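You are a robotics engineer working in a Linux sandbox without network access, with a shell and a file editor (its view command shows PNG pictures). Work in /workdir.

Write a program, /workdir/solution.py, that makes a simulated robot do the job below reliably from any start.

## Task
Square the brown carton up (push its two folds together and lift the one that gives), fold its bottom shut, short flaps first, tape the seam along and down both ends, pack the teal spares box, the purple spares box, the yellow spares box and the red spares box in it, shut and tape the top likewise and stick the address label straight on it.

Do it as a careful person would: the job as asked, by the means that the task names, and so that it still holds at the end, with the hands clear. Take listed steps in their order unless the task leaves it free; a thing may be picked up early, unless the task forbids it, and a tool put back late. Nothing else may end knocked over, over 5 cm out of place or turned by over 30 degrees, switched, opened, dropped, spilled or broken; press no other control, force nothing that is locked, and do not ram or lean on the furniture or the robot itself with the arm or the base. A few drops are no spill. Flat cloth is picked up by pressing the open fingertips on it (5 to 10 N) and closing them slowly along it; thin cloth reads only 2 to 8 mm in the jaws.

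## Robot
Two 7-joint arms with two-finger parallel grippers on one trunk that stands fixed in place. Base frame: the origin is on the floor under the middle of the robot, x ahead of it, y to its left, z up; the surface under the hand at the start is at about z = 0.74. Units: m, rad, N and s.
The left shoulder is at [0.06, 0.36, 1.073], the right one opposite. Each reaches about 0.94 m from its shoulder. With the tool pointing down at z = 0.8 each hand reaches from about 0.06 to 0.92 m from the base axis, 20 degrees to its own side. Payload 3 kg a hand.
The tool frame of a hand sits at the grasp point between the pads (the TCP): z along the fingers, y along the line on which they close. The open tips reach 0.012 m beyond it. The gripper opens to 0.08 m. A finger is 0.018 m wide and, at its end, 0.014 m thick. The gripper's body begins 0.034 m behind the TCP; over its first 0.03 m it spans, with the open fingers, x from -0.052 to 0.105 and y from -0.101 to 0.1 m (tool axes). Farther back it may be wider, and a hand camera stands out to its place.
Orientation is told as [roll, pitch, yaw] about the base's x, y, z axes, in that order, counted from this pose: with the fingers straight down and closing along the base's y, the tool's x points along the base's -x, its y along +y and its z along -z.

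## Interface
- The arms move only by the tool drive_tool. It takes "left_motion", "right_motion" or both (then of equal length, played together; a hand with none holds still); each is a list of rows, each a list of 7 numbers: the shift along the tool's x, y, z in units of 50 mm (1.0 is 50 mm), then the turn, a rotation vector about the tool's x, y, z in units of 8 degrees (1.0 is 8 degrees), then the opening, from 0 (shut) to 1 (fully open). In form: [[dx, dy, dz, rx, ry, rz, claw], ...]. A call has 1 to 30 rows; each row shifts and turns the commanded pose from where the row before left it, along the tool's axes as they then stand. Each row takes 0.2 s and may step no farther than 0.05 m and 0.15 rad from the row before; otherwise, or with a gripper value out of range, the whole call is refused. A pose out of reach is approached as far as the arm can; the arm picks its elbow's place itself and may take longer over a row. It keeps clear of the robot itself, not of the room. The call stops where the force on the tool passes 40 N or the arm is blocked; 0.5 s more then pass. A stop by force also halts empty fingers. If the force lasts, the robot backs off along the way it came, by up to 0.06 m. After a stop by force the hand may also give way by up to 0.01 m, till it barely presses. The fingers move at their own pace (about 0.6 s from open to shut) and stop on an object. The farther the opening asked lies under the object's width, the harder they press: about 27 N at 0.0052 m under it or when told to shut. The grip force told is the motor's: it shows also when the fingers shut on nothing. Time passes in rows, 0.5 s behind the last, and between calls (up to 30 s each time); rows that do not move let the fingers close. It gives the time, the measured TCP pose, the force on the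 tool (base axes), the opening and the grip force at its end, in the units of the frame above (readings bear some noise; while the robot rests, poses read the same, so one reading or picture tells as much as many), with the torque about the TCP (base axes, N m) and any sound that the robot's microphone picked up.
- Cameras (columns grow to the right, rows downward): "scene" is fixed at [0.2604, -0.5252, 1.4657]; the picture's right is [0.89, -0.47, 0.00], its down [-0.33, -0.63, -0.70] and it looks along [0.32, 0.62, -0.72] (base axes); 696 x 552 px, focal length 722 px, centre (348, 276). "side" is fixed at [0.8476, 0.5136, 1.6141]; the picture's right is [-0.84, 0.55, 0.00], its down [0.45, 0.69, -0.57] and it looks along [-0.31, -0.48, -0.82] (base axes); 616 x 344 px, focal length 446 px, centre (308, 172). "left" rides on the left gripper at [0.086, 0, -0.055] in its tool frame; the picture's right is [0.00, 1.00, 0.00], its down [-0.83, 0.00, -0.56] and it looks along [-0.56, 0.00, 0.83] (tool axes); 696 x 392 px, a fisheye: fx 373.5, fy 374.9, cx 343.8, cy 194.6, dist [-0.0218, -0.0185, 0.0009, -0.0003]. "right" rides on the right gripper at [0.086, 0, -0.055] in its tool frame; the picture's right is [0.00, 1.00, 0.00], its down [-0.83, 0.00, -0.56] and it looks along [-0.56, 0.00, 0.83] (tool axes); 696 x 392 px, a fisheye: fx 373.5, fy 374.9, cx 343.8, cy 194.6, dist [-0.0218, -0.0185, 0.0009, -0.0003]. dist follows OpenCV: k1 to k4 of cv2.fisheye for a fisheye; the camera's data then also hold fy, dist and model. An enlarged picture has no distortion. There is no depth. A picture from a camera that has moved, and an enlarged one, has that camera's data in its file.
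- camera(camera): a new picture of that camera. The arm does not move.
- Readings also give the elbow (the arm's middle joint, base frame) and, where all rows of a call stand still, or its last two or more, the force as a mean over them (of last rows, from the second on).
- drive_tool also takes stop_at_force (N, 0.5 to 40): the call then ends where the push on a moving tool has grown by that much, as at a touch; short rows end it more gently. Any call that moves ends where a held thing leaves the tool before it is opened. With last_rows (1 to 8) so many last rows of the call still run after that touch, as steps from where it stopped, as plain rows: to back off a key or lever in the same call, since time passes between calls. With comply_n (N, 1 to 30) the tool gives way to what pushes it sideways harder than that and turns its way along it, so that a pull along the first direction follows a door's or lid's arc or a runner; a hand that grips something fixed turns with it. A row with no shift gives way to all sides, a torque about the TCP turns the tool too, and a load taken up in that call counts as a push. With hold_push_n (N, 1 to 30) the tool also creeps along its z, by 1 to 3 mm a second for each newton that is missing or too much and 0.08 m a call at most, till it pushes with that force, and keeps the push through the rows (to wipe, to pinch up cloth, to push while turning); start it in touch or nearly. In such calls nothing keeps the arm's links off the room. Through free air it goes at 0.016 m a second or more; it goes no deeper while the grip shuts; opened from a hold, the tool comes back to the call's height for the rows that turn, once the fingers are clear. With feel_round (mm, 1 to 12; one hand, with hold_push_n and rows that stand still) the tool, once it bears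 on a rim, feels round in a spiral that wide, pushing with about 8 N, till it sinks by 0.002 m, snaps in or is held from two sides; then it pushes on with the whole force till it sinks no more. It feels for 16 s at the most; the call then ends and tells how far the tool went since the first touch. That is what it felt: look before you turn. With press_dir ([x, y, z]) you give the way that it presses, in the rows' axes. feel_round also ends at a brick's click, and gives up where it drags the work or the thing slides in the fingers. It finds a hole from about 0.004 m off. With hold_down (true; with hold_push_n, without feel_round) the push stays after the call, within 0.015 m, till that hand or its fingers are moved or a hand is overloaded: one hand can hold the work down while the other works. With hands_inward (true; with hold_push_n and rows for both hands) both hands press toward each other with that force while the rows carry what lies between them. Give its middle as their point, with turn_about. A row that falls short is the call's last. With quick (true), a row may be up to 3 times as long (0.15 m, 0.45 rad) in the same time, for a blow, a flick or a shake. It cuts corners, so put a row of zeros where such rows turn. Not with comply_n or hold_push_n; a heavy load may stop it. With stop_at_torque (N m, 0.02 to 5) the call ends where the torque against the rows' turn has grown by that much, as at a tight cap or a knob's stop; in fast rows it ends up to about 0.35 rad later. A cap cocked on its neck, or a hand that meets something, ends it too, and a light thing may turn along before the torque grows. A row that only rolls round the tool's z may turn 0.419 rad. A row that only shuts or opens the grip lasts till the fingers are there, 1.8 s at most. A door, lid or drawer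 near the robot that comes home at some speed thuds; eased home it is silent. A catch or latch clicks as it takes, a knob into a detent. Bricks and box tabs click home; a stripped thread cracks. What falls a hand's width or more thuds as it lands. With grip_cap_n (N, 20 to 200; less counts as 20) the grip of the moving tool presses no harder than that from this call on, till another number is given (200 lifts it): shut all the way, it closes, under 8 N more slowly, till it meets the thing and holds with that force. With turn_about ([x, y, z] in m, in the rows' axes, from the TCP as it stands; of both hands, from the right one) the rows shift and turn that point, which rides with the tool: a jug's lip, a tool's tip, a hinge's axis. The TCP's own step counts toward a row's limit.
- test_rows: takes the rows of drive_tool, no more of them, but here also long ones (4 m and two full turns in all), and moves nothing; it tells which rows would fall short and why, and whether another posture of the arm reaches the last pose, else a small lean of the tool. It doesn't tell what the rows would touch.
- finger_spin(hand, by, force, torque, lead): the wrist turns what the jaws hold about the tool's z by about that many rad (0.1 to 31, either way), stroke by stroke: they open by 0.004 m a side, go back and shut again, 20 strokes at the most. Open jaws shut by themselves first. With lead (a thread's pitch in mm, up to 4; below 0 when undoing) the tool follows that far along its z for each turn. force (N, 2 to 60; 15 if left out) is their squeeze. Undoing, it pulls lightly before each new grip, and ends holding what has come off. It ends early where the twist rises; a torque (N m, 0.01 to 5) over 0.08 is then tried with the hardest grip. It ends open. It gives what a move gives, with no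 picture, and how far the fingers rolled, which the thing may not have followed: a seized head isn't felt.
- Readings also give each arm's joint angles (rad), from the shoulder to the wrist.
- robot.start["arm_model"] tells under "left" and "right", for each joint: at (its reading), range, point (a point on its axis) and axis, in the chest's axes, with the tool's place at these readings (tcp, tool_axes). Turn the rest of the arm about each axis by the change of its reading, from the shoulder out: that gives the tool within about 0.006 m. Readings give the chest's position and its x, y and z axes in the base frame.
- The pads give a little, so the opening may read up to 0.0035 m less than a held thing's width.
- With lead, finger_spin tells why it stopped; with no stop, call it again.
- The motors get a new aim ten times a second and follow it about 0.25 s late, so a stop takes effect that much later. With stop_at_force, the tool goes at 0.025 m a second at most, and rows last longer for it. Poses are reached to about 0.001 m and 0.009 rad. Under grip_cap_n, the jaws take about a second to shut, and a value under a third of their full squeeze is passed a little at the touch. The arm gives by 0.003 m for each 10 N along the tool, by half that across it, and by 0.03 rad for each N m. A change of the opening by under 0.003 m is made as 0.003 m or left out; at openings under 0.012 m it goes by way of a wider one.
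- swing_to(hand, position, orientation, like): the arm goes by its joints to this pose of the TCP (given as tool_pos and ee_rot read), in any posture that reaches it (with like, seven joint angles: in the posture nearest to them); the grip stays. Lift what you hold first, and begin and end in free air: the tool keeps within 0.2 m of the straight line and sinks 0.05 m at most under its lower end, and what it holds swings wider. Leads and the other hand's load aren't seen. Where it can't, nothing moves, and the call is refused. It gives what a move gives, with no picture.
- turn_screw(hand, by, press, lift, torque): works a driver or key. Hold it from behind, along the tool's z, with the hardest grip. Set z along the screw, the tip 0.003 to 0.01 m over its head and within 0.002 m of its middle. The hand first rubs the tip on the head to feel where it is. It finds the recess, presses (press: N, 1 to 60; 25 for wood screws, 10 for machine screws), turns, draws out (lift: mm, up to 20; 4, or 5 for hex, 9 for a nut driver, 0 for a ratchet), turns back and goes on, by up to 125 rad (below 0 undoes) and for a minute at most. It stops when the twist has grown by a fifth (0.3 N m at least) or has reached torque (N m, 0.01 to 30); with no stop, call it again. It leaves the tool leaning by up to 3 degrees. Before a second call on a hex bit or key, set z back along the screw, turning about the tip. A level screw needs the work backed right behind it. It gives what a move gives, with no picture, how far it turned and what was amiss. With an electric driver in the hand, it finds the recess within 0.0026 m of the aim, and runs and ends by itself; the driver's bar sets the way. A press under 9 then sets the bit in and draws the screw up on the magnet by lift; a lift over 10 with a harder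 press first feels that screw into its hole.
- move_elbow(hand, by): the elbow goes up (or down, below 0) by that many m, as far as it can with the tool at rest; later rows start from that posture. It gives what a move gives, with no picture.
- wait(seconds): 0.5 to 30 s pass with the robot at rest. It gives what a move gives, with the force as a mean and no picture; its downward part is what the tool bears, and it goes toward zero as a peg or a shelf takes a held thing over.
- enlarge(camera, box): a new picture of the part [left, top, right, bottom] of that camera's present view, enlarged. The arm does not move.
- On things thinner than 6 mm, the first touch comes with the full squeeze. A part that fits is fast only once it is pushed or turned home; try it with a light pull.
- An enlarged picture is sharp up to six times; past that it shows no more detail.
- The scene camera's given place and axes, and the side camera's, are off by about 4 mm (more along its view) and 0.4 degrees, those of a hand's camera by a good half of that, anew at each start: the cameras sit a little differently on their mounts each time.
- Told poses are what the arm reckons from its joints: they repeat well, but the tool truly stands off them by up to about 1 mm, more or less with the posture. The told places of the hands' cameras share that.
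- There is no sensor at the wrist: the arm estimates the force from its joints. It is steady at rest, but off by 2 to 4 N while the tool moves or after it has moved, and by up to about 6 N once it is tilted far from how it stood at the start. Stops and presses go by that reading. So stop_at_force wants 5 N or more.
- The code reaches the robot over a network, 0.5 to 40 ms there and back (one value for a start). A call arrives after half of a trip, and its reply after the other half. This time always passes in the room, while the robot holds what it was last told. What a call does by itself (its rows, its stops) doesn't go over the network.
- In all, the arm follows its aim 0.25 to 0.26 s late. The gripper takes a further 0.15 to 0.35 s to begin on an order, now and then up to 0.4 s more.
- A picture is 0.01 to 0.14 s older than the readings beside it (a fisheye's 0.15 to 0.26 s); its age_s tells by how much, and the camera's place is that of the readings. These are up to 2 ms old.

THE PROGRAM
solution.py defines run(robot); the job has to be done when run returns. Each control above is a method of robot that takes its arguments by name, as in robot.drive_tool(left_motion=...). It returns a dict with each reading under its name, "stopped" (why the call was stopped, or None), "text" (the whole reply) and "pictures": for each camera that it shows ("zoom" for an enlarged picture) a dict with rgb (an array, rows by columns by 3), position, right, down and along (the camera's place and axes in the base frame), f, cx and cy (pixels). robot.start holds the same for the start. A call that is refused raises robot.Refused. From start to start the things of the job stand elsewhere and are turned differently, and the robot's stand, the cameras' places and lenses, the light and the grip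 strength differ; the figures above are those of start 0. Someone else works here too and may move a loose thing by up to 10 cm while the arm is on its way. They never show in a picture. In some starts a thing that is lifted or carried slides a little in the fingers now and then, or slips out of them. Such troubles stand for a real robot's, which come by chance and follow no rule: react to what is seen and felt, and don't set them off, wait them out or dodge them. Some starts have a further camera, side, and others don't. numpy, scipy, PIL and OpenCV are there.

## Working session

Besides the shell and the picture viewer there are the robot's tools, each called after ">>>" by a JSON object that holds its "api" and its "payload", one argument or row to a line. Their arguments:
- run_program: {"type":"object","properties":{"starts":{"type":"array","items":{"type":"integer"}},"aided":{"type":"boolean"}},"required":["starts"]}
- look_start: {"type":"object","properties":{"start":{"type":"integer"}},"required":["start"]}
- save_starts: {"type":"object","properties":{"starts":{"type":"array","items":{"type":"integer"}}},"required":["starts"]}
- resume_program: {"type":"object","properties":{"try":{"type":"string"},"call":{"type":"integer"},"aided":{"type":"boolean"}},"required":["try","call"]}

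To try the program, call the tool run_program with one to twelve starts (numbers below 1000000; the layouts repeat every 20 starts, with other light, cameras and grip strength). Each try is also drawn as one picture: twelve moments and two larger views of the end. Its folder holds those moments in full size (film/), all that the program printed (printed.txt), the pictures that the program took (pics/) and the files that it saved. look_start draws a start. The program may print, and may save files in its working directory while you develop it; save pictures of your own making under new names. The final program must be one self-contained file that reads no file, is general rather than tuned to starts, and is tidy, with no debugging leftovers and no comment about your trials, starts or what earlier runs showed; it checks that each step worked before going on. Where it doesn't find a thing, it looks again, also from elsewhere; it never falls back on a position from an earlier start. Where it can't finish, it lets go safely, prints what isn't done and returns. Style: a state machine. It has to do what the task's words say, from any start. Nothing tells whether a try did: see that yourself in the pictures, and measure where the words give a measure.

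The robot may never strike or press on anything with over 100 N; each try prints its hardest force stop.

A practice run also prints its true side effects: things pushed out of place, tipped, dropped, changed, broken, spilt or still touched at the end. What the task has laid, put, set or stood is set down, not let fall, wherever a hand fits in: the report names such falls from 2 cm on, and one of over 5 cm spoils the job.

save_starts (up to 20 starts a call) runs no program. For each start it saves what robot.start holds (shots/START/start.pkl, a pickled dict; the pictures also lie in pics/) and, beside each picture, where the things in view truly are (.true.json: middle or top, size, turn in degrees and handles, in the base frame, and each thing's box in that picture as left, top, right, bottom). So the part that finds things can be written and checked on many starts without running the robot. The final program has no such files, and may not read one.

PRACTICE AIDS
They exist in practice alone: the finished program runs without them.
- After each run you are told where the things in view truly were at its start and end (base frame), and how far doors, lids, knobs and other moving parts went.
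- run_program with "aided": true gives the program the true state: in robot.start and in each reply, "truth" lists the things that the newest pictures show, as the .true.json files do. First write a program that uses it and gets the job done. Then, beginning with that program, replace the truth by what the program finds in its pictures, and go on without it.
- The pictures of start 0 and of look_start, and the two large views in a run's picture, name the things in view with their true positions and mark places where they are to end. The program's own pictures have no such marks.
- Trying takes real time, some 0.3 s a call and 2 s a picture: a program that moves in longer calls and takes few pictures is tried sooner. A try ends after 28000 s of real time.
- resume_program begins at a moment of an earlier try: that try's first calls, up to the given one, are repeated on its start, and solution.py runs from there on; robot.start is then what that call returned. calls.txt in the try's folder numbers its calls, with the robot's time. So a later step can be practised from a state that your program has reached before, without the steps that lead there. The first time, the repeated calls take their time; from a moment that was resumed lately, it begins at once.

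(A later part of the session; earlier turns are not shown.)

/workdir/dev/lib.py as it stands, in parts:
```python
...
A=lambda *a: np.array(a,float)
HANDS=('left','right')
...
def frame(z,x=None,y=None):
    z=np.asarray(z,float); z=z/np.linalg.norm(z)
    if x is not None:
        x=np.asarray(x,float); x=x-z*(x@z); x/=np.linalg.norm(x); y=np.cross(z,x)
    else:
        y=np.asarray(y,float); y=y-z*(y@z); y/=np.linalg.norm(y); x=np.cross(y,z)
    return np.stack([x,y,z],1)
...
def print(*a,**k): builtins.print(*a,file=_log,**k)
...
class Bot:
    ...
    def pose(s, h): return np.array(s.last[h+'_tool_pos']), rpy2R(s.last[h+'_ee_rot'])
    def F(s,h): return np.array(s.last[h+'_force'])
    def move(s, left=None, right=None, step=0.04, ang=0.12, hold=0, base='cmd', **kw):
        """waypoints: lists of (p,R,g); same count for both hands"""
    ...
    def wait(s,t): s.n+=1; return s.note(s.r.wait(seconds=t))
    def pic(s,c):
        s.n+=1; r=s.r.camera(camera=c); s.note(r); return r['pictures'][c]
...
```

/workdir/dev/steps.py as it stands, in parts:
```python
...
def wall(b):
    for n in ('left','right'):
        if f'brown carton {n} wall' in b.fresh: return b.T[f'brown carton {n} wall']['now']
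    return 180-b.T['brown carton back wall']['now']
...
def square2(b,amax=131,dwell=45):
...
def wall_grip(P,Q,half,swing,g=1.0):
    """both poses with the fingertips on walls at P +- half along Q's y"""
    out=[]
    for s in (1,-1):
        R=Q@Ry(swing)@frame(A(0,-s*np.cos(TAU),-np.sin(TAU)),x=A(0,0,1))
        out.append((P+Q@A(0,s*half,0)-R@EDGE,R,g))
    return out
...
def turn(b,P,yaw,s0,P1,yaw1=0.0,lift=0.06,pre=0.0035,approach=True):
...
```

>>> {"api": "run_program", "payload": {
  "starts": [19],
  "aided": true
}}

```text
start 19: the program ran to its end; ended at 59 s after 29 calls; force stops 1, the hardest at 40 N; side effects: spares left is still touched; picture: runs/024_start19/film.png
truly, at the start (base frame, m): brown carton middle [0.573, -0.035, 0.742], turned -90.0 degrees; teal spares box middle [0.604, 0.352, 0.76], turned 169.0 degrees; brown carton inside top [0.528, -0.035, 0.823], turned -90.0 degrees; purple spares box middle [0.569, 0.201, 0.761], turned 141.0 degrees; yellow spares box middle [0.436, 0.169, 0.756], turned 78.0 degrees; red spares box middle [0.763, 0.076, 0.752], turned 166.0 degrees; address label middle [0.73, 0.215, 0.815], turned -90.0 degrees; brown carton back wall middle [0.573, -0.195, 0.751], turned to 178.0 degrees (shut 90.0, open 0.0); brown carton back top flap middle [0.664, -0.195, 0.751], turned to 0.0 degrees (shut 90.0, open 0.0); brown carton back bottom flap middle [0.482, -0.195, 0.751], turned to 0.0 degrees (shut 90.0, open 0.0); brown carton front top flap middle [0.664, -0.035, 0.742], turned to 0.0 degrees (shut 90.0, open 0.0); brown carton left wall middle [0.573, -0.005, 0.748], turned to 2.0 degrees (shut 90.0, open 0.0); brown carton left top flap middle [0.66, -0.005,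 0.748], turned to 0.0 degrees (shut 90.0, open 0.0); red tape gun middle [0.604, -0.441, 0.769], turned 10.0 degrees; brown carton front bottom flap middle [0.482, -0.035, 0.742], turned to 0.0 degrees (shut 90.0, open 0.0); brown carton left bottom flap middle [0.486, -0.005, 0.748], turned to 0.0 degrees (shut 90.0, open 0.0)
truly, at the end (base frame, m): brown carton middle [0.571, -0.038, 0.742], turned -96.0 degrees; teal spares box middle [0.604, 0.352, 0.76], turned 169.0 degrees; brown carton inside top [0.526, -0.033, 0.823], turned -96.0 degrees; purple spares box middle [0.569, 0.201, 0.761], turned 141.0 degrees; yellow spares box middle [0.436, 0.169, 0.756], turned 78.0 degrees; red spares box middle [0.763, 0.076, 0.752], turned 166.0 degrees; address label middle [0.73, 0.215, 0.815], turned -90.0 degrees; brown carton left wall middle [0.574, -0.008, 0.748], turned to 2.0 degrees (shut 90.0, open 0.0); brown carton left bottom flap middle [0.487, 0.001, 0.748], turned to 0.0 degrees (shut 90.0, open 0.0); brown carton left top flap middle [0.661, -0.017, 0.748], turned to 0.0 degrees (shut 90.0, open 0.0); brown carton front bottom flap middle [0.48, -0.028, 0.742], turned to 0.1 degrees (shut 90.0, open 0.0); brown carton front top flap middle [0.662, -0.048, 0.742], turned to 0.1 degrees (shut 90.0, open 0.0); brown carton right wall middle [0.55, -0.227, 0.745], turned to 2.0 degrees (shut 90.0, open 0.0); red tape gun middle [0.604, -0.441, 0.769], turned 10.0 degrees; brown carton right top flap middle [0.637, -0.236, 0.745], turned to -0.0 degrees (shut 90.0, open 0.0); brown carton back wall middle [0.553, -0.197, 0.751], turned to 178.0 degrees (shut 90.0, open 0.0)
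truly, parts that move: brown carton back wall turns from 90 (shut) to 0 (open) degrees: 178 at the start, 178 to 178 on the way, 178 at the end; brown carton back top flap turns from 90 (shut) to 0 (open) degrees: 0 at the start, 0 to 0 on the way, 0 at the end; brown carton back bottom flap turns from 90 (shut) to 0 (open) degrees: 0 at the start, 0 to 0 on the way, 0 at the end; brown carton front top flap turns from 90 (shut) to 0 (open) degrees: 0 at the start, 0 to 0.1 on the way, 0.1 at the end; brown carton left wall turns from 90 (shut) to 0 (open) degrees: 2 at the start, 2 to 2 on the way, 2 at the end; brown carton left top flap turns from 90 (shut) to 0 (open) degrees: 0 at the start, 0 to 0 on the way, 0 at the end; brown carton front bottom flap turns from 90 (shut) to 0 (open) degrees: 0 at the start, 0 to 0.1 on the way, 0.1 at the end; brown carton left bottom flap turns from 90 (shut) to 0 (open) degrees: 0 at the start, 0 to 0 on the way, 0 at the end
```

```bash
cd /workdir; dev/L
```

```text
== /workdir/runs/024_start19
  off left 0.008 0.00 []
L press [-5.8  4.5 19.5]
flat shut 0.0129 [-3.2  0.2 12.1] [-5.1 -1.2 12.1] [8.  0.  8.9] [0.577, -0.036, 0.742] [0.574, -0.037, 0.742] -92.0
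flat open 0.0132 [-2.9 -1.3 11.7] [-6.7  0.9 13.3] [ 8.5 -0.4 10.9] [0.576, -0.037, 0.742] [0.573, -0.038, 0.742] -93.0
pitch10 0.0129 [-3.8 -1.3 12.8] [-6.6 -0.7 15. ] [ 7.8 -0.2  9.5] [0.575, -0.037, 0.742] [0.573, -0.037, 0.742] -93.0
pitch-28 0.013 [-0.5  0.2 11.7] [-5.9 -1.6 13.9] [ 7.9 -0.2 12. ] [0.575, -0.037, 0.742] [0.572, -0.038, 0.742] -95.0
roll15 0.0118 [-1.4 -0.4 10.3] [-5.2 -0.7 11.2] [6.7 0.  9.1] [0.574, -0.038, 0.742] [0.571, -0.038, 0.742] -96.0
STOP stopped in row 6 (right hand): the force on the tool passed its limit at 40 N (the reading
HALT
```

```bash
cd /workdir; cat > dev/exp.py <<'E'
from steps import *
def main(b):
    P,Q=square2(b,dwell=30)
    def go(P,s,pre,tag,step=0.005):
        l,r=wall_grip(P,Q,0.082-pre,s*D); b.move(left=l,right=r,step=step,hold=3); print(tag,b.F('left'),b.F('right'),b.pose('left')[0],b.T['brown carton']['centre'],wall(b))
    go(P,-45,-0.004,'near'); go(P,-45,0.0035,'sq',0.002); go(P+A(0,0,0.02),-45,0.0035,'up'); b.wait(5); go(P+A(0,0,0.04),-45,0.0035,'up2'); b.pic('scene')
    go(P,-45,0.0035,'down'); go(P+A(0.02,0,0),-45,0.0035,'fwd')
E
```

```text
(no output)
```

>>> {"api": "run_program", "payload": {
  "starts": [39,59],
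  "aided": true
}}

```text
start 39: the program ran to its end; ended at 78 s after 19 calls; force stops 0; side effects: spares is still touched; spares back is still touched; spares back top is still touched; spares front top is still touched; picture: runs/025_start39/film.png
truly, at the start (base frame, m): brown carton middle [0.573, -0.035, 0.742], turned -90.0 degrees; teal spares box middle [0.604, 0.352, 0.76], turned 169.0 degrees; brown carton inside top [0.528, -0.035, 0.823], turned -90.0 degrees; purple spares box middle [0.569, 0.201, 0.761], turned 141.0 degrees; yellow spares box middle [0.436, 0.169, 0.756], turned 78.0 degrees; red spares box middle [0.763, 0.076, 0.752], turned 166.0 degrees; address label middle [0.73, 0.215, 0.815], turned -90.0 degrees; brown carton back wall middle [0.573, -0.195, 0.751], turned to 178.0 degrees (shut 90.0, open 0.0); brown carton back bottom flap middle [0.482, -0.195, 0.751], turned to 0.0 degrees (shut 90.0, open 0.0); brown carton right wall middle [0.573, -0.225, 0.745], turned to 2.0 degrees (shut 90.0, open 0.0); brown carton right bottom flap middle [0.486, -0.225, 0.745], turned to -0.0 degrees (shut 90.0, open 0.0); brown carton back top flap middle [0.664, -0.195, 0.751], turned to 0.0 degrees (shut 90.0, open 0.0); brown carton right top flap middle [0.66, -0.225, 0.745], turned to -0.0 degrees (shut 90.0, open 0.0); brown carton front bottom flap middle [0.482, -0.035, 0.742], turned to 0.0 degrees (shut 90.0, open 0.0); brown carton left wall middle [0.573, -0.005, 0.748], turned to 2.0 degrees (shut 90.0, open 0.0); brown carton left bottom flap middle [0.486, -0.005, 0.748], turned to 0.0 degrees (shut 90.0, open 0.0)
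truly, at the end (base frame, m): brown carton middle [0.575, -0.03, 0.853], turned -90.0 degrees; teal spares box middle [0.604, 0.352, 0.76], turned 169.0 degrees; brown carton inside top [0.53, -0.112, 0.854], turned -90.0 degrees; purple spares box middle [0.569, 0.201, 0.761], turned 141.0 degrees; yellow spares box middle [0.436, 0.169, 0.756], turned 78.0 degrees; red spares box middle [0.763, 0.076, 0.752], turned 166.0 degrees; address label middle [0.73, 0.215, 0.815], turned -90.0 degrees; brown carton back wall middle [0.574, -0.194, 0.854], turned to 90.4 degrees (shut 90.0, open 0.0); brown carton back top flap middle [0.665, -0.195, 0.854], turned to 0.0 degrees (shut 90.0, open 0.0); brown carton front top flap middle [0.666, -0.031, 0.853], turned to 0.0 degrees (shut 90.0, open 0.0); brown carton front bottom flap middle [0.483, -0.03, 0.853], turned to 0.0 degrees (shut 90.0, open 0.0); brown carton back bottom flap middle [0.482, -0.193, 0.854], turned to 0.0 degrees (shut 90.0, open 0.0); brown carton left wall middle [0.574, -0.111, 0.965], turned to 89.6 degrees (shut 90.0, open 0.0); brown carton left top flap middle [0.662, -0.112, 0.965], turned to 0.0 degrees (shut 90.0, open 0.0); brown carton left bottom flap middle [0.487, -0.111, 0.965], turned to 0.0 degrees (shut 90.0, open 0.0); brown carton right bottom flap middle [0.487, -0.112, 0.742], turned to 0.1 degrees (shut 90.0, open 0.0)
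truly, parts that move: brown carton back wall turns from 90 (shut) to 0 (open) degrees: 178 at the start, 47.3 to 178 on the way, 90.4 at the end; brown carton back bottom flap turns from 90 (shut) to 0 (open) degrees: 0 at the start, 0 to 0 on the way, 0 at the end; brown carton right wall turns from 90 (shut) to 0 (open) degrees: 2 at the start, 2 to 132.7 on the way, 93.3 at the end; brown carton right bottom flap turns from 90 (shut) to 0 (open) degrees: -0 at the start, -0 to 0.1 on the way, 0.1 at the end; brown carton back top flap turns from 90 (shut) to 0 (open) degrees: 0 at the start, 0 to 0 on the way, 0 at the end; brown carton right top flap turns from 90 (shut) to 0 (open) degrees: -0 at the start, -0 to -0 on the way, -0 at the end; brown carton front bottom flap turns from 90 (shut) to 0 (open) degrees: 0 at the start, 0 to 0 on the way, 0 at the end; brown carton left wall turns from 90 (shut) to 0 (open) degrees: 2 at the start, 2 to 132.7 on the way, 89.6 at the end

start 59: the program ran to its end; ended at 78 s after 19 calls; force stops 0; side effects: spares is still touched; spares back is still touched; spares back top is still touched; spares front top is still touched; picture: runs/025_start59/film.png
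truly, at the start (base frame, m): brown carton middle [0.573, -0.035, 0.742], turned -90.0 degrees; teal spares box middle [0.604, 0.352, 0.76], turned 169.0 degrees; brown carton inside top [0.528, -0.035, 0.823], turned -90.0 degrees; purple spares box middle [0.569, 0.201, 0.761], turned 141.0 degrees; yellow spares box middle [0.436, 0.169, 0.756], turned 78.0 degrees; red spares box middle [0.763, 0.076, 0.752], turned 166.0 degrees; address label middle [0.73, 0.215, 0.815], turned -90.0 degrees; brown carton back top flap middle [0.664, -0.195, 0.751], turned to 0.0 degrees (shut 90.0, open 0.0); brown carton right top flap middle [0.66, -0.225, 0.745], turned to -0.0 degrees (shut 90.0, open 0.0); brown carton back wall middle [0.573, -0.195, 0.751], turned to 178.0 degrees (shut 90.0, open 0.0); brown carton right wall middle [0.573, -0.225, 0.745], turned to 2.0 degrees (shut 90.0, open 0.0); brown carton front top flap middle [0.664, -0.035, 0.742], turned to 0.0 degrees (shut 90.0, open 0.0); brown carton back bottom flap middle [0.482, -0.195, 0.751], turned to 0.0 degrees (shut 90.0, open 0.0); brown carton left top flap middle [0.66, -0.005, 0.748], turned to 0.0 degrees (shut 90.0, open 0.0); brown carton right bottom flap middle [0.486, -0.225, 0.745], turned to -0.0 degrees (shut 90.0, open 0.0); label feeder middle [0.756, 0.215, 0.777], turned -90.0 degrees
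truly, at the end (base frame, m): brown carton middle [0.574, -0.031, 0.853], turned -91.0 degrees; teal spares box middle [0.604, 0.352, 0.76], turned 169.0 degrees; brown carton inside top [0.528, -0.112, 0.855], turned -91.0 degrees; purple spares box middle [0.569, 0.201, 0.761], turned 141.0 degrees; yellow spares box middle [0.436, 0.169, 0.756], turned 78.0 degrees; red spares box middle [0.763, 0.076, 0.752], turned 166.0 degrees; address label middle [0.73, 0.215, 0.815], turned -90.0 degrees; brown carton back wall middle [0.572, -0.194, 0.854], turned to 90.9 degrees (shut 90.0, open 0.0); brown carton back top flap middle [0.663, -0.196, 0.854], turned to 0.0 degrees (shut 90.0, open 0.0); brown carton front top flap middle [0.665, -0.032, 0.853], turned to 0.0 degrees (shut 90.0, open 0.0); brown carton front bottom flap middle [0.483, -0.03, 0.853], turned to 0.1 degrees (shut 90.0, open 0.0); brown carton back bottom flap middle [0.481, -0.193, 0.854], turned to 0.0 degrees (shut 90.0, open 0.0); brown carton left wall middle [0.573, -0.111, 0.965], turned to 89.1 degrees (shut 90.0, open 0.0); brown carton left top flap middle [0.66, -0.112, 0.965], turned to 0.0 degrees (shut 90.0, open 0.0); brown carton left bottom flap middle [0.486, -0.11, 0.965], turned to 0.0 degrees (shut 90.0, open 0.0); red tape gun middle [0.604, -0.441, 0.769], turned 10.0 degrees
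truly, parts that move: brown carton back top flap turns from 90 (shut) to 0 (open) degrees: 0 at the start, 0 to 0 on the way, 0 at the end; brown carton right top flap turns from 90 (shut) to 0 (open) degrees: -0 at the start, -0 to -0 on the way, -0 at the end; brown carton back wall turns from 90 (shut) to 0 (open) degrees: 178 at the start, 47.8 to 178 on the way, 90.9 at the end; brown carton right wall turns from 90 (shut) to 0 (open) degrees: 2 at the start, 2 to 132.2 on the way, 93.3 at the end; brown carton front top flap turns from 90 (shut) to 0 (open) degrees: 0 at the start, 0 to 0 on the way, 0 at the end; brown carton back bottom flap turns from 90 (shut) to 0 (open) degrees: 0 at the start, 0 to 0 on the way, 0 at the end; brown carton left top flap turns from 90 (shut) to 0 (open) degrees: 0 at the start, 0 to 0 on the way, 0 at the end; brown carton right bottom flap turns from 90 (shut) to 0 (open) degrees: -0 at the start, -0 to -0 on the way, -0 at the end
```

```bash
cd /workdir; dev/L | cut -c1-150
```

```text
== /workdir/runs/025_start39
  off left 0.013 0.01 []
  off right 0.012 0.01 []
arc 20 [ 0.9 10.9 -2.5] [-0.5 -7.8 -0.3] ang 19.9 [0.573, -0.034, 0.747] 3 -90.0
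arc 131 [2.9 0.4 0.5] [ 1.2 -1.   0.7] ang 132.7 [0.573, 0.02, 0.84] 65 -90.0
down [-1.3  2.7  2.5] [1.  0.2 0.3] ang 93.3 [0.573, -0.006, 0.851] 80 -90.0
off [1.4 2.8 4. ] [1.1 1.6 1. ] ang 91.5 [0.573, -0.029, 0.854] 91 89.0
unhooked [0.6 0.5 0.4] [0.9 0.9 0.5] ang 87.8 [0.573, -0.021, 0.853] 88 -90.0
ready [ 2.3 -3.2  2.8] [ 1.9 -0.5  0.5] ang 88.5 [0.572, -0.023, 0.853] 89 -90.0
[11|61s] sq: L p=[0.575, -0.005, 0.864] F=[2.3, -3.2, 2.8] w=0.0799 R p=[0.575, -0.228, 0.862] F=[1.9, -0.5, 0.5] w=0.0799 | rw? lw=88.5 bw=91.5 lb=0 
near [ 2.6 -1.   2.9] [1.7 1.5 0. ] [ 0.5747 -0.011   0.8638] [0.572, -0.028, 0.854] 90.4
sq [2.1 6.  2.5] [ 1.3 -8.1 -1.1] [ 0.5758 -0.0136  0.8632] [0.572, -0.03, 0.854] 90.5
up [3.  6.5 1.3] [ 1.5 -6.6 -0.5] [ 0.5759 -0.0138  0.8831] [0.572, -0.03, 0.854] 90.2
up2 [2.  7.5 1. ] [ 0.9 -6.9  0.9] [ 0.5756 -0.0137  0.9028] [0.572, -0.03, 0.854] 90.2
down [2.7 8.4 2.6] [ 2.4 -8.7 -0.1] [ 0.5757 -0.0142  0.863 ] [0.572, -0.031, 0.853] 90.0
fwd [0.8 7.  1.5] [ 1.1 -6.2  0.6] [ 0.5963 -0.0137  0.8632] [0.575, -0.03, 0.853] 89.6
== /workdir/runs/025_start59
  off left 0.013 0.02 []
  off right 0.012 0.01 []
arc 20 [-0.6  7.7 -1.5] [-1.3 -7.3 -0.5] ang 16.8 [0.573, -0.034, 0.749] 1 -90.0
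arc 131 [ 0.8  0.7 -0.4] [-0.4 -1.2 -1.9] ang 132.2 [0.573, 0.022, 0.84] 65 -90.0
down [-1.5  1.5  2.6] [ 1.1 -0.8 -2.5] ang 93.3 [0.572, -0.005, 0.851] 80 -90.0
off [0.7 0.8 3.2] [-0.8 -0.2 -2.3] ang 91.6 [0.571, -0.028, 0.853] 92 89.0
unhooked [-0.9  1.4  0.5] [ 0.1  0.2 -1.1] ang 87.9 [0.571, -0.02, 0.853] 88 -90.0
ready [ 1.1 -0.3 -3. ] [ 1.1 -0.8  0. ] ang 88.8 [0.571, -0.022, 0.853] 89 -90.0
[11|61s] sq: L p=[0.575, -0.005, 0.863] F=[1.1, -0.3, -3.0] w=0.08 R p=[0.575, -0.228, 0.864] F=[1.1, -0.8, 0.0] w=0.08 | rw? lw=88.8 bw=91.2 lb=0 rb?
near [ 1.5  0.1 -2.6] [ 1.2 -1.3 -1.1] [ 0.5749 -0.0113  0.8637] [0.571, -0.028, 0.853] 89.8
sq [ 1.8  9.3 -2.4] [ 0.8 -8.9 -1.4] [ 0.5758 -0.014   0.8622] [0.571, -0.031, 0.853] 89.9
up [ 2.4  8.1 -1.4] [ 0.8 -8.4 -2.1] [ 0.5756 -0.014   0.8823] [0.571, -0.031, 0.853] 89.8
up2 [ 2.4  6.8 -2.1] [-0.4 -8.7 -1.3] [ 0.5753 -0.0144  0.9025] [0.571, -0.031, 0.853] 89.9
down [ 1.6  6.9 -1.8] [-0.6 -9.8 -0.5] [ 0.5757 -0.0139  0.8629] [0.572, -0.031, 0.853] 89.3
fwd [ 1.9  9.2 -2.7] [-0.4 -9.9  0. ] [ 0.596  -0.014   0.8628] [0.574, -0.031, 0.853] 89.1
```

```bash
cd /workdir; cat > dev/exp.py <<'E'
from steps import *
def main(b):
    P,Q=square2(b,dwell=30)
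    def go(P,s,pre,tag,g,step=0.005):
        l,r=wall_grip(P,Q,0.082-pre,s*D,g); b.move(left=l,right=r,step=step,hold=3); print(tag,g,b.F('left'),b.F('right'),b.pose('left')[0],b.T['brown carton']['centre'],wall(b))
    for g,s in ((1.0,-45),(0.7,-45),(0.0,-45),(0.6,0)):
        go(P,s,-0.004,'near',g); go(P,s,0.003,'sq',g,0.002); go(P+A(0,0,0.02),s,0.003,'up',g)
        go(P,s,0.003,'down',g); go(P,s,-0.004,'near',g)
E
```

```text
(no output)
```

>>> {"api": "run_program", "payload": {
  "starts": [0],
  "aided": true
}}

```text
start 0: the program ran to its end; ended at 101 s after 31 calls; force stops 0; side effects: none; picture: runs/026_start0/film.png
truly, at the start (base frame, m): brown carton middle [0.511, 0.056, 0.742], turned -79.0 degrees; teal spares box middle [0.474, 0.426, 0.76], turned 50.0 degrees; brown carton inside top [0.467, 0.048, 0.823], turned -79.0 degrees; purple spares box middle [0.495, 0.276, 0.761], turned -171.0 degrees; yellow spares box middle [0.4, 0.311, 0.756], turned 1.0 degrees; red spares box middle [0.685, 0.182, 0.752], turned 68.0 degrees; address label middle [0.673, 0.317, 0.815], turned -72.0 degrees; brown carton back wall middle [0.541, -0.101, 0.751], turned to 178.0 degrees (shut 90.0, open 0.0); brown carton back top flap middle [0.631, -0.084, 0.751], turned to 0.0 degrees (shut 90.0, open 0.0); brown carton left wall middle [0.506, 0.085, 0.748], turned to 2.0 degrees (shut 90.0, open 0.0); brown carton front top flap middle [0.601, 0.073, 0.742], turned to 0.0 degrees (shut 90.0, open 0.0); brown carton left top flap middle [0.591, 0.102, 0.748], turned to 0.0 degrees (shut 90.0, open 0.0); brown carton right wall middle [0.546, -0.131, 0.745], turned to 2.0 degrees (shut 90.0, open 0.0); brown carton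 right top flap middle [0.632, -0.115, 0.745], turned to -0.0 degrees (shut 90.0, open 0.0); brown carton back bottom flap middle [0.451, -0.118, 0.751], turned to 0.0 degrees (shut 90.0, open 0.0); brown carton front bottom flap middle [0.421, 0.039, 0.742], turned to 0.0 degrees (shut 90.0, open 0.0)
truly, at the end (base frame, m): brown carton middle [0.511, 0.062, 0.853], turned -79.0 degrees; teal spares box middle [0.474, 0.426, 0.76], turned 50.0 degrees; brown carton inside top [0.482, -0.027, 0.857], turned -79.0 degrees; purple spares box middle [0.495, 0.276, 0.761], turned -171.0 degrees; yellow spares box middle [0.4, 0.311, 0.756], turned 1.0 degrees; red spares box middle [0.685, 0.182, 0.752], turned 68.0 degrees; address label middle [0.673, 0.317, 0.815], turned -72.0 degrees; brown carton back wall middle [0.542, -0.099, 0.854], turned to 92.8 degrees (shut 90.0, open 0.0); brown carton back bottom flap middle [0.452, -0.116, 0.854], turned to 0.0 degrees (shut 90.0, open 0.0); brown carton front top flap middle [0.6, 0.079, 0.853], turned to 0.0 degrees (shut 90.0, open 0.0); brown carton front bottom flap middle [0.421, 0.044, 0.853], turned to 0.0 degrees (shut 90.0, open 0.0); brown carton back top flap middle [0.632, -0.081, 0.854], turned to 0.0 degrees (shut 90.0, open 0.0); brown carton left wall middle [0.525, -0.013, 0.965], turned to 87.2 degrees (shut 90.0, open 0.0); brown carton left top flap middle [0.611, 0.003, 0.965], turned to 0.0 degrees (shut 90.0, open 0.0); brown carton left bottom flap middle [0.439, -0.03, 0.965], turned to 0.0 degrees (shut 90.0, open 0.0); red tape gun middle [0.543, -0.322, 0.769], turned 22.0 degrees
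truly, parts that move: brown carton back wall turns from 90 (shut) to 0 (open) degrees: 178 at the start, 47.4 to 178 on the way, 92.8 at the end; brown carton back top flap turns from 90 (shut) to 0 (open) degrees: 0 at the start, 0 to 0 on the way, 0 at the end; brown carton left wall turns from 90 (shut) to 0 (open) degrees: 2 at the start, 2 to 132.6 on the way, 87.2 at the end; brown carton front top flap turns from 90 (shut) to 0 (open) degrees: 0 at the start, 0 to 0.1 on the way, 0 at the end; brown carton left top flap turns from 90 (shut) to 0 (open) degrees: 0 at the start, 0 to 0 on the way, 0 at the end; brown carton right wall turns from 90 (shut) to 0 (open) degrees: 2 at the start, 2 to 132.6 on the way, 93.1 at the end; brown carton right top flap turns from 90 (shut) to 0 (open) degrees: -0 at the start, -0 to -0 on the way, -0 at the end; brown carton back bottom flap turns from 90 (shut) to 0 (open) degrees: 0 at the start, 0 to 0 on the way, 0 at the end
```

```bash
cd /workdir; dev/L | cut -c1-150
```

```text
== /workdir/runs/026_start0
  off left 0.012 0.02 []
  off right 0.013 0.01 []
arc 20 [-0.7  9.7  1. ] [ 1.8 -8.3  0.2] ang 19.6 [0.511, 0.057, 0.746] 2 -79.0
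arc 131 [0.5 3.1 1.8] [ 0.1 -1.4 -3. ] ang 132.6 [0.501, 0.111, 0.84] 65 -79.0
down [0.9 3.2 4.6] [ 1.8 -1.2 -4.4] ang 93.1 [0.506, 0.086, 0.851] 80 -79.0
off [1.  0.4 4. ] [ 0.6  0.4 -3.5] ang 91.5 [0.51, 0.063, 0.853] 92 101.0
unhooked [0.8 2.1 1. ] [ 0.7  0.1 -3.3] ang 87.9 [0.509, 0.07, 0.853] 88 -79.0
ready [1.7 1.9 0.5] [ 3.4 -0.5 -4.7] ang 88.7 [0.51, 0.069, 0.853] 89 -79.0
[11|64s] sq: L p=[0.507, 0.086, 0.863] F=[1.7, 1.9, 0.5] w=0.08 R p=[0.55, -0.133, 0.863] F=[3.4, -0.5, -4.7] w=0.08 | rw? lw=88.7 bw=91.3 lb=0 rb? fb
near 1.0 [ 1.2  2.5 -0.4] [ 3.1 -1.6 -4.6] [0.5079 0.0796 0.8633] [0.51, 0.063, 0.854] 90.3
sq 1.0 [-0.6  9.8 -0.5] [ 5.1 -8.3 -4.6] [0.5093 0.077  0.8623] [0.511, 0.061, 0.854] 90.5
up 1.0 [-1.8  9.2 -0.6] [ 4.7 -6.6 -5. ] [0.5092 0.0769 0.8823] [0.511, 0.061, 0.854] 90.2
down 1.0 [-1.9 10.4 -0.3] [ 5.8 -7.1 -3.4] [0.5092 0.077  0.8624] [0.511, 0.061, 0.853] 90.0
near 1.0 [-0.7  2.6 -0.6] [ 4.1  0.6 -3.4] [0.5082 0.0796 0.8632] [0.511, 0.063, 0.853] 88.9
near 0.7 [-0.6  2.6 -0.6] [ 3.7  0.6 -3.4] [0.5082 0.0796 0.8632] [0.511, 0.063, 0.853] 88.9
sq 0.7 [-2.2 10.3 -0.4] [ 5.1 -7.5 -3.3] [0.5091 0.077  0.8626] [0.512, 0.061, 0.853] 89.6
up 0.7 [-1.5  9.5 -0.8] [ 4.4 -7.8 -3.8] [0.5093 0.0768 0.8828] [0.511, 0.061, 0.853] 89.6
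down 0.7 [-0.2 10.   1. ] [ 4.8 -8.  -2.8] [0.5089 0.0769 0.8627] [0.512, 0.061, 0.853] 89.5
near 0.7 [1.  1.1 0.5] [ 3.2  0.1 -3.2] [0.5084 0.08   0.8631] [0.511, 0.063, 0.853] 88.4
near 0.0 [0.8 0.9 0.4] [ 3.4  0.1 -3.3] [0.5084 0.08   0.8631] [0.511, 0.063, 0.853] 88.1
sq 0.0 [-0.7  8.8  0.3] [ 4.7 -7.8 -3.7] [0.5087 0.0771 0.8624] [0.512, 0.061, 0.853] 89.3
up 0.0 [ 0.1  6.8 -1.1] [ 4.1 -7.  -4.4] [0.5092 0.0767 0.8828] [0.512, 0.06, 0.853] 89.6
down 0.0 [-1.4  7.9  0.5] [ 3.6 -8.2 -3.1] [0.5086 0.0773 0.8625] [0.512, 0.061, 0.853] 89.2
near 0.0 [0.  0.4 0.3] [ 2.2 -0.3 -4.1] [0.5077 0.08   0.8636] [0.511, 0.063, 0.853] 88.1
near 0.6 [0.7 2.1 0.5] [ 2.2  0.3 -2.4] [0.5066 0.0801 0.8623] [0.512, 0.063, 0.853] 87.3
sq 0.6 [-0.6  8.9  0. ] [ 3.1 -7.5 -3.1] [0.5074 0.0765 0.862 ] [0.511, 0.06, 0.853] 88.2
up 0.6 [-0.3  8.8 -1.3] [ 2.6 -6.7 -3.4] [0.5082 0.0771 0.882 ] [0.511, 0.06, 0.853] 88.3
down 0.6 [-0.2  9.   0.4] [ 2.2 -7.5 -2.2] [0.5075 0.0765 0.8625] [0.511, 0.06, 0.853] 88.1
near 0.6 [1.3 0.6 0.8] [ 1.5  0.5 -2.7] [0.5062 0.0796 0.8623] [0.511, 0.062, 0.853] 87.2
```

```bash
cd /workdir; cat > dev/exp.py <<'E'
from steps import *
def main(b):
    Q=np.eye(3); P=A(0.573,-0.111,0.865)
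    def st(tag): print(tag,b.F('left'),b.F('right'),b.pose('left')[0],b.pose('right')[0],b.T['brown carton']['centre'],wall(b))
    l,r=wall_grip(P,Q,0.084,-45*D); b.move(left=l,right=r,step=0.005,hold=3); st('near')
    try:
        l,r=wall_grip(P,Q,0.084,-45*D); b.move(left=l,right=r,hold=10,hold_push_n=8,hands_inward=True); st('inward'); print(b.last['text'][:400])
        b.cmd={h:b.pose(h) for h in HANDS}
        b.move(left=(b.cmd['left'][0]+A(0,0,0.03),),right=(b.cmd['right'][0]+A(0,0,0.03),),step=0.003,hold=3,hold_push_n=8,hands_inward=True); st('inward up')
        b.cmd={h:b.pose(h) for h in HANDS}
        b.move(left=(b.cmd['left'][0]-A(0,0,0.03),),right=(b.cmd['right'][0]-A(0,0,0.03),),step=0.003,hold=3,hold_push_n=8,hands_inward=True); st('inward down')
    except b.r.Refused as e: print(e)
    b.cmd={h:b.pose(h) for h in HANDS}
    l,r=wall_grip(P,Q,0.084,-45*D); b.move(left=l,right=wall_grip(P,Q,0.12,-45*D)[1],step=0.01)
    R=Rz(-90*D)@R0
    b.move(right=[(A(0.573,-0.25,1.02),R,0.0),(A(0.573,-0.17,1.0),),(A(0.573,-0.17,0.983),)],hold=2); st('above')
    b.move(right=(A(0.573,-0.17,0.975),),step=0.002,hold=3); st('press')
    b.move(right=(A(0.588,-0.17,0.975),),step=0.002,hold=3); st('drag+')
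    b.move(right=(A(0.558,-0.17,0.975),),step=0.002,hold=3); st('drag-')
    b.pic('scene')
E
```

```text
(no output)
```

>>> {"api": "resume_program", "payload": {
  "try": "021_start19",
  "call": 12,
  "aided": true
}}

```text
start 19: the program ran to its end; ended at 101 s after 10 calls; force stops 0; side effects: spares is still touched; spares left is still touched; picture: runs/027_start19/film.png
truly, at the start (base frame, m): brown carton middle [0.573, -0.035, 0.742], turned -90.0 degrees; teal spares box middle [0.604, 0.352, 0.76], turned 169.0 degrees; brown carton inside top [0.528, -0.035, 0.823], turned -90.0 degrees; purple spares box middle [0.569, 0.201, 0.761], turned 141.0 degrees; yellow spares box middle [0.436, 0.169, 0.756], turned 78.0 degrees; red spares box middle [0.763, 0.076, 0.752], turned 166.0 degrees; address label middle [0.73, 0.215, 0.815], turned -90.0 degrees; brown carton back wall middle [0.573, -0.195, 0.751], turned to 178.0 degrees (shut 90.0, open 0.0); brown carton back top flap middle [0.664, -0.195, 0.751], turned to 0.0 degrees (shut 90.0, open 0.0); brown carton back bottom flap middle [0.482, -0.195, 0.751], turned to 0.0 degrees (shut 90.0, open 0.0); brown carton front top flap middle [0.664, -0.035, 0.742], turned to 0.0 degrees (shut 90.0, open 0.0); brown carton left wall middle [0.573, -0.005, 0.748], turned to 2.0 degrees (shut 90.0, open 0.0); brown carton left top flap middle [0.66, -0.005, 0.748], turned to 0.0 degrees (shut 90.0, open 0.0); red tape gun middle [0.604, -0.441, 0.769], turned 10.0 degrees; brown carton front bottom flap middle [0.482, -0.035, 0.742], turned to 0.0 degrees (shut 90.0, open 0.0); brown carton left bottom flap middle [0.486, -0.005, 0.748], turned to 0.0 degrees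 (shut 90.0, open 0.0)
truly, at the end (base frame, m): brown carton middle [0.569, -0.034, 0.856], turned -19.0 degrees; teal spares box middle [0.604, 0.352, 0.76], turned 169.0 degrees; brown carton inside top [0.524, -0.115, 0.855], turned -19.0 degrees; purple spares box middle [0.569, 0.201, 0.761], turned 141.0 degrees; yellow spares box middle [0.436, 0.169, 0.756], turned 78.0 degrees; red spares box middle [0.763, 0.076, 0.752], turned 166.0 degrees; address label middle [0.73, 0.215, 0.815], turned -90.0 degrees; brown carton left wall middle [0.562, -0.114, 0.968], turned to 88.9 degrees (shut 90.0, open 0.0); brown carton front top flap middle [0.66, -0.035, 0.861], turned to 0.0 degrees (shut 90.0, open 0.0); brown carton front bottom flap middle [0.478, -0.033, 0.851], turned to 0.0 degrees (shut 90.0, open 0.0); brown carton left bottom flap middle [0.475, -0.113, 0.963], turned to 0.0 degrees (shut 90.0, open 0.0); brown carton left top flap middle [0.65, -0.114, 0.972], turned to 0.0 degrees (shut 90.0, open 0.0); brown carton back wall middle [0.568, -0.198, 0.856], turned to 91.1 degrees (shut 90.0, open 0.0); brown carton right wall middle [0.575, -0.118, 0.744], turned to 88.9 degrees (shut 90.0, open 0.0); brown carton back bottom flap middle [0.477, -0.197, 0.851], turned to 0.0 degrees (shut 90.0, open 0.0); brown carton back top flap middle [0.659, -0.198, 0.861], turned to 0.0 degrees (shut 90.0, open 0.0)
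truly, parts that move: brown carton back wall turns from 90 (shut) to 0 (open) degrees: 178 at the start, 47.5 to 178 on the way, 91.1 at the end; brown carton back top flap turns from 90 (shut) to 0 (open) degrees: 0 at the start, 0 to 0 on the way, 0 at the end; brown carton back bottom flap turns from 90 (shut) to 0 (open) degrees: 0 at the start, 0 to 0 on the way, 0 at the end; brown carton front top flap turns from 90 (shut) to 0 (open) degrees: 0 at the start, 0 to 0 on the way, 0 at the end; brown carton left wall turns from 90 (shut) to 0 (open) degrees: 2 at the start, 2 to 132.5 on the way, 88.9 at the end; brown carton left top flap turns from 90 (shut) to 0 (open) degrees: 0 at the start, 0 to 0 on the way, 0 at the end; brown carton front bottom flap turns from 90 (shut) to 0 (open) degrees: 0 at the start, 0 to 0 on the way, 0 at the end; brown carton left bottom flap turns from 90 (shut) to 0 (open) degrees: 0 at the start, 0 to 0 on the way, 0 at the end
```

```bash
cd /workdir; dev/L | cut -c1-250
```

```text
== /workdir/runs/027_start19
near [ 1.4 -2.5  1.9] [ 2.2 -0.2  2. ] [ 0.5744 -0.0129  0.864 ] [ 0.5742 -0.21    0.8636] [0.574, -0.029, 0.854] 90.3
inward [0.6 6.6 2.4] [ 1.9 -9.   0.2] [ 0.5756 -0.013   0.8628] [ 0.5747 -0.2096  0.8632] [0.574, -0.029, 0.854] 90.3
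time: 80.9
left_tool_pos: [0.5756, -0.013, 0.8628]
left_ee_rot: [-1.124, 0.67, 0.655]
left_force: [0.6, 6.6, 2.4]
left_mean force: [0.7, 6.12, 2.42]
left_wrist_torque: [0.43, 0.43, -0.06]
left_grip_width: 0.08
left_gripper_force: 0.0
left_joint angles: [0.592, 0.513, -0.098, 2.142, 2.241, 0.913, -0.415]
left_elbow: [0.253, 0.24, 1.3079]
right_tool_pos: [0.5747, -0.2096, 0.8632]
right_ee_rot: [1.12
inward up [-0.2  7.7  0.3] [ 2.3 -9.9  0.6] [ 0.5756 -0.0126  0.8926] [ 0.5743 -0.2092  0.8931] [0.575, -0.029, 0.853] 89.7
inward down [0.6 6.9 3.1] [ 2.5 -9.6  0.4] [ 0.5758 -0.0133  0.8632] [ 0.5746 -0.2099  0.8638] [0.576, -0.03, 0.853] 89.5
above [ 1.3 -2.4  1.9] [ 0.8 -0.9  1.4] [ 0.5731 -0.0176  0.864 ] [ 0.5722 -0.1647  0.9825] [0.575, -0.034, 0.853] 89.0
press [ 1.2 -1.6  1.9] [-1.9 -0.7  9.2] [ 0.5729 -0.0172  0.8642] [ 0.5725 -0.1638  0.9794] [0.575, -0.034, 0.853] 88.9
  off right 0.009 0.01 []
drag+ [ 1.3 -0.8  1.8] [-1.5 -1.1 14.5] [ 0.5734 -0.017   0.8645] [ 0.5872 -0.1639  0.9822] [0.583, -0.034, 0.856] 88.8
  off right 0.009 0.01 []
drag- [ 1.6 -1.7  2.4] [ 3.2 -0.9 12. ] [ 0.5734 -0.0173  0.864 ] [ 0.5595 -0.164   0.9817] [0.569, -0.034, 0.856] 88.9
```

```bash
cd /workdir; cat > dev/exp.py <<'E'
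from steps import *
def main(b):
    P=A(0.573,-0.111,0.865)
    def st(tag): print(tag,b.F('left'),b.F('right'),b.pose('left')[0],b.pose('right')[0],b.T['brown carton']['centre'],wall(b))
    def poses(P,half,tau,kind,g):
        out=[]
        for s in(1,-1):
            z=A(0,-s*np.cos(tau*D),-np.sin(tau*D))
            R=frame(z,x=A(0,0,1)) if kind=='up' else frame(z,x=A(-1,0,0))
            n=A(0,-s,0); ext=max((R@A(x,y,0.012))@n for x in(-0.009,0.009) for y in(-0.014-g*0.04,0.014+g*0.04))
            out.append((P-n*(half+ext),R,g))
        return out
    def test(P,tau,kind,g):
        for tag,dP,half,step in(('near',A(0,0,0),0.087,0.02),('sq',A(0,0,0),0.079,0.002),('up',A(0,0,0.015),0.079,0.003),('down',A(0,0,0),0.079,0.003),('near',A(0,0,0),0.087,0.004)):
            l,r=poses(P+dP,half,tau,kind,g); b.move(left=l,right=r,step=step,hold=2)
            if tag in('sq','up'): st(f'{tau} {kind} {g} {tag}')
    test(P+A(0,0,0.01),0,'up',0.5)
    test(P+A(0,0,0.08),15,'up',0.5)
    test(P+A(0,0,0.085),60,'up',0.5)
    test(P+A(0,0,0.085),60,'up',0.0)
    test(P+A(0,0,0.085),45,'side',0.0)
    b.pic('scene')
E
```

```text
(no output)
```

>>> {"api": "resume_program", "payload": {
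  "try": "021_start19",
  "call": 12,
  "aided": true
}}

```text
start 19: the program ran to its end; ended at 123 s after 26 calls; force stops 0; side effects: none; picture: runs/028_start19/film.png
truly, at the start (base frame, m): brown carton middle [0.573, -0.035, 0.742], turned -90.0 degrees; teal spares box middle [0.604, 0.352, 0.76], turned 169.0 degrees; brown carton inside top [0.528, -0.035, 0.823], turned -90.0 degrees; purple spares box middle [0.569, 0.201, 0.761], turned 141.0 degrees; yellow spares box middle [0.436, 0.169, 0.756], turned 78.0 degrees; red spares box middle [0.763, 0.076, 0.752], turned 166.0 degrees; address label middle [0.73, 0.215, 0.815], turned -90.0 degrees; brown carton back wall middle [0.573, -0.195, 0.751], turned to 178.0 degrees (shut 90.0, open 0.0); brown carton back top flap middle [0.664, -0.195, 0.751], turned to 0.0 degrees (shut 90.0, open 0.0); brown carton back bottom flap middle [0.482, -0.195, 0.751], turned to 0.0 degrees (shut 90.0, open 0.0); brown carton front top flap middle [0.664, -0.035, 0.742], turned to 0.0 degrees (shut 90.0, open 0.0); brown carton left wall middle [0.573, -0.005, 0.748], turned to 2.0 degrees (shut 90.0, open 0.0); brown carton left top flap middle [0.66, -0.005, 0.748], turned to 0.0 degrees (shut 90.0, open 0.0); red tape gun middle [0.604, -0.441, 0.769], turned 10.0 degrees; brown carton front bottom flap middle [0.482, -0.035, 0.742], turned to 0.0 degrees (shut 90.0, open 0.0); brown carton left bottom flap middle [0.486, -0.005, 0.748], turned to 0.0 degrees (shut 90.0, open 0.0)
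truly, at the end (base frame, m): brown carton middle [0.572, -0.032, 0.853], turned -89.0 degrees; teal spares box middle [0.604, 0.352, 0.76], turned 169.0 degrees; purple spares box middle [0.569, 0.201, 0.761], turned 141.0 degrees; yellow spares box middle [0.436, 0.169, 0.756], turned 78.0 degrees; red spares box middle [0.763, 0.076, 0.752], turned 166.0 degrees; address label middle [0.73, 0.215, 0.815], turned -90.0 degrees; brown carton back wall middle [0.575, -0.195, 0.854], turned to 92.8 degrees (shut 90.0, open 0.0); brown carton left wall middle [0.573, -0.108, 0.965], turned to 87.2 degrees (shut 90.0, open 0.0); brown carton back bottom flap middle [0.483, -0.197, 0.854], turned to 0.0 degrees (shut 90.0, open 0.0); brown carton front top flap middle [0.663, -0.03, 0.853], turned to 0.0 degrees (shut 90.0, open 0.0); brown carton left top flap middle [0.661, -0.107, 0.965], turned to 0.0 degrees (shut 90.0, open 0.0); brown carton back top flap middle [0.666, -0.194, 0.854], turned to 0.0 degrees (shut 90.0, open 0.0); brown carton front bottom flap middle [0.481, -0.033, 0.853], turned to 0.0 degrees (shut 90.0, open 0.0); brown carton left bottom flap middle [0.486, -0.11, 0.965], turned to 0.0 degrees (shut 90.0, open 0.0); brown carton right wall middle [0.573, -0.119, 0.742], turned to 87.2 degrees (shut 90.0, open 0.0); brown carton right top flap middle [0.661, -0.117, 0.742], turned to 0.8 degrees (shut 90.0, open 0.0)
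truly, parts that move: brown carton back wall turns from 90 (shut) to 0 (open) degrees: 178 at the start, 90.2 to 178 on the way, 92.8 at the end; brown carton back top flap turns from 90 (shut) to 0 (open) degrees: 0 at the start, 0 to 0 on the way, 0 at the end; brown carton back bottom flap turns from 90 (shut) to 0 (open) degrees: 0 at the start, 0 to 0 on the way, 0 at the end; brown carton front top flap turns from 90 (shut) to 0 (open) degrees: 0 at the start, 0 to 0 on the way, 0 at the end; brown carton left wall turns from 90 (shut) to 0 (open) degrees: 2 at the start, 2 to 89.8 on the way, 87.2 at the end; brown carton left top flap turns from 90 (shut) to 0 (open) degrees: 0 at the start, 0 to 0 on the way, 0 at the end; brown carton front bottom flap turns from 90 (shut) to 0 (open) degrees: 0 at the start, 0 to 0 on the way, 0 at the end; brown carton left bottom flap turns from 90 (shut) to 0 (open) degrees: 0 at the start, 0 to 0 on the way, 0 at the end
```

```bash
cd /workdir; dev/L | cut -c1-250
```

```text
== /workdir/runs/028_start19
0 up 0.5 sq [1.5 7.  4.4] [ 0.6 -9.3  3.7] [ 0.5747 -0.0156  0.8749] [ 0.5727 -0.2073  0.8756] [0.573, -0.029, 0.853] 89.3
0 up 0.5 up [2.6 5.7 0.6] [ 0.6 -8.2  0.8] [ 0.5751 -0.0152  0.8897] [ 0.5724 -0.2066  0.8895] [0.573, -0.029, 0.868] 89.5
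15 up 0.5 sq [-1.2  7.1  5.2] [ 1.9 -8.4  0.3] [ 0.5743 -0.0139  0.9457] [ 0.5733 -0.2087  0.9455] [0.575, -0.03, 0.854] 89.6
15 up 0.5 up [1.1 5.5 1.5] [ 1.4 -7.7  0.6] [ 0.5743 -0.0137  0.9597] [ 0.5735 -0.2084  0.9603] [0.575, -0.032, 0.868] 88.7
60 up 0.5 sq [-0.1  7.1  1.4] [ 2.3 -8.1  0.2] [ 0.5738 -0.0142  0.9499] [ 0.5732 -0.2084  0.9507] [0.575, -0.033, 0.854] 87.9
60 up 0.5 up [-1.2  7.5  0.2] [ 1.6 -8.6  0.9] [ 0.5739 -0.0143  0.965 ] [ 0.573  -0.2085  0.9655] [0.575, -0.033, 0.854] 87.8
60 up 0.0 sq [0.2 7.1 0.7] [ 0.5 -6.6  0.5] [ 0.5739 -0.0142  0.9496] [ 0.5733 -0.2082  0.9511] [0.575, -0.032, 0.853] 87.8
60 up 0.0 up [-0.2  7.8 -1.1] [ 1.9 -8.1  0.8] [ 0.5742 -0.0139  0.9653] [ 0.5738 -0.2081  0.9654] [0.575, -0.033, 0.854] 87.8
45 side 0.0 sq [0.2 6.1 1.4] [ 0.7 -5.7  0.1] [ 0.5736 -0.0106  0.9505] [ 0.5729 -0.2122  0.9505] [0.573, -0.033, 0.853] 87.9
45 side 0.0 up [ 0.3  4.3 -1.4] [ 1.4 -6.7 -0.8] [ 0.574  -0.0104  0.9647] [ 0.5733 -0.212   0.9652] [0.573, -0.033, 0.868] 87.8
```

```bash
cd /workdir; cat > dev/exp.py <<'E'
import steps
from steps import *
def main(b):
    P=A(0.573,-0.111,0.865); Q=np.eye(3)
    def st(tag): print(tag,b.F('left'),b.F('right'),b.pose('left')[0],b.pose('right')[0],b.T['brown carton']['centre'],wall(b))
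    for tau in (24,20,17):
        steps.TAU=tau*D
        for tag,dP,half,step in(('near',A(0,0,0),0.087,0.02),('sq',A(0,0,0),0.079,0.002),('up',A(0,0,0.015),0.079,0.003),('down',A(0,0,0),0.079,0.003),('near',A(0,0,0),0.087,0.004)):
            l,r=wall_grip(P+dP,Q,half,-45*D); b.move(left=l,right=r,step=step,hold=2)
            if tag in('up',): st(f'{tau} {tag}')
    steps.TAU=10*D
    turn(b,P,0,-45,A(0.53,-0.08,0.74+0.131),approach=False)
E
```

```text
(no output)
```

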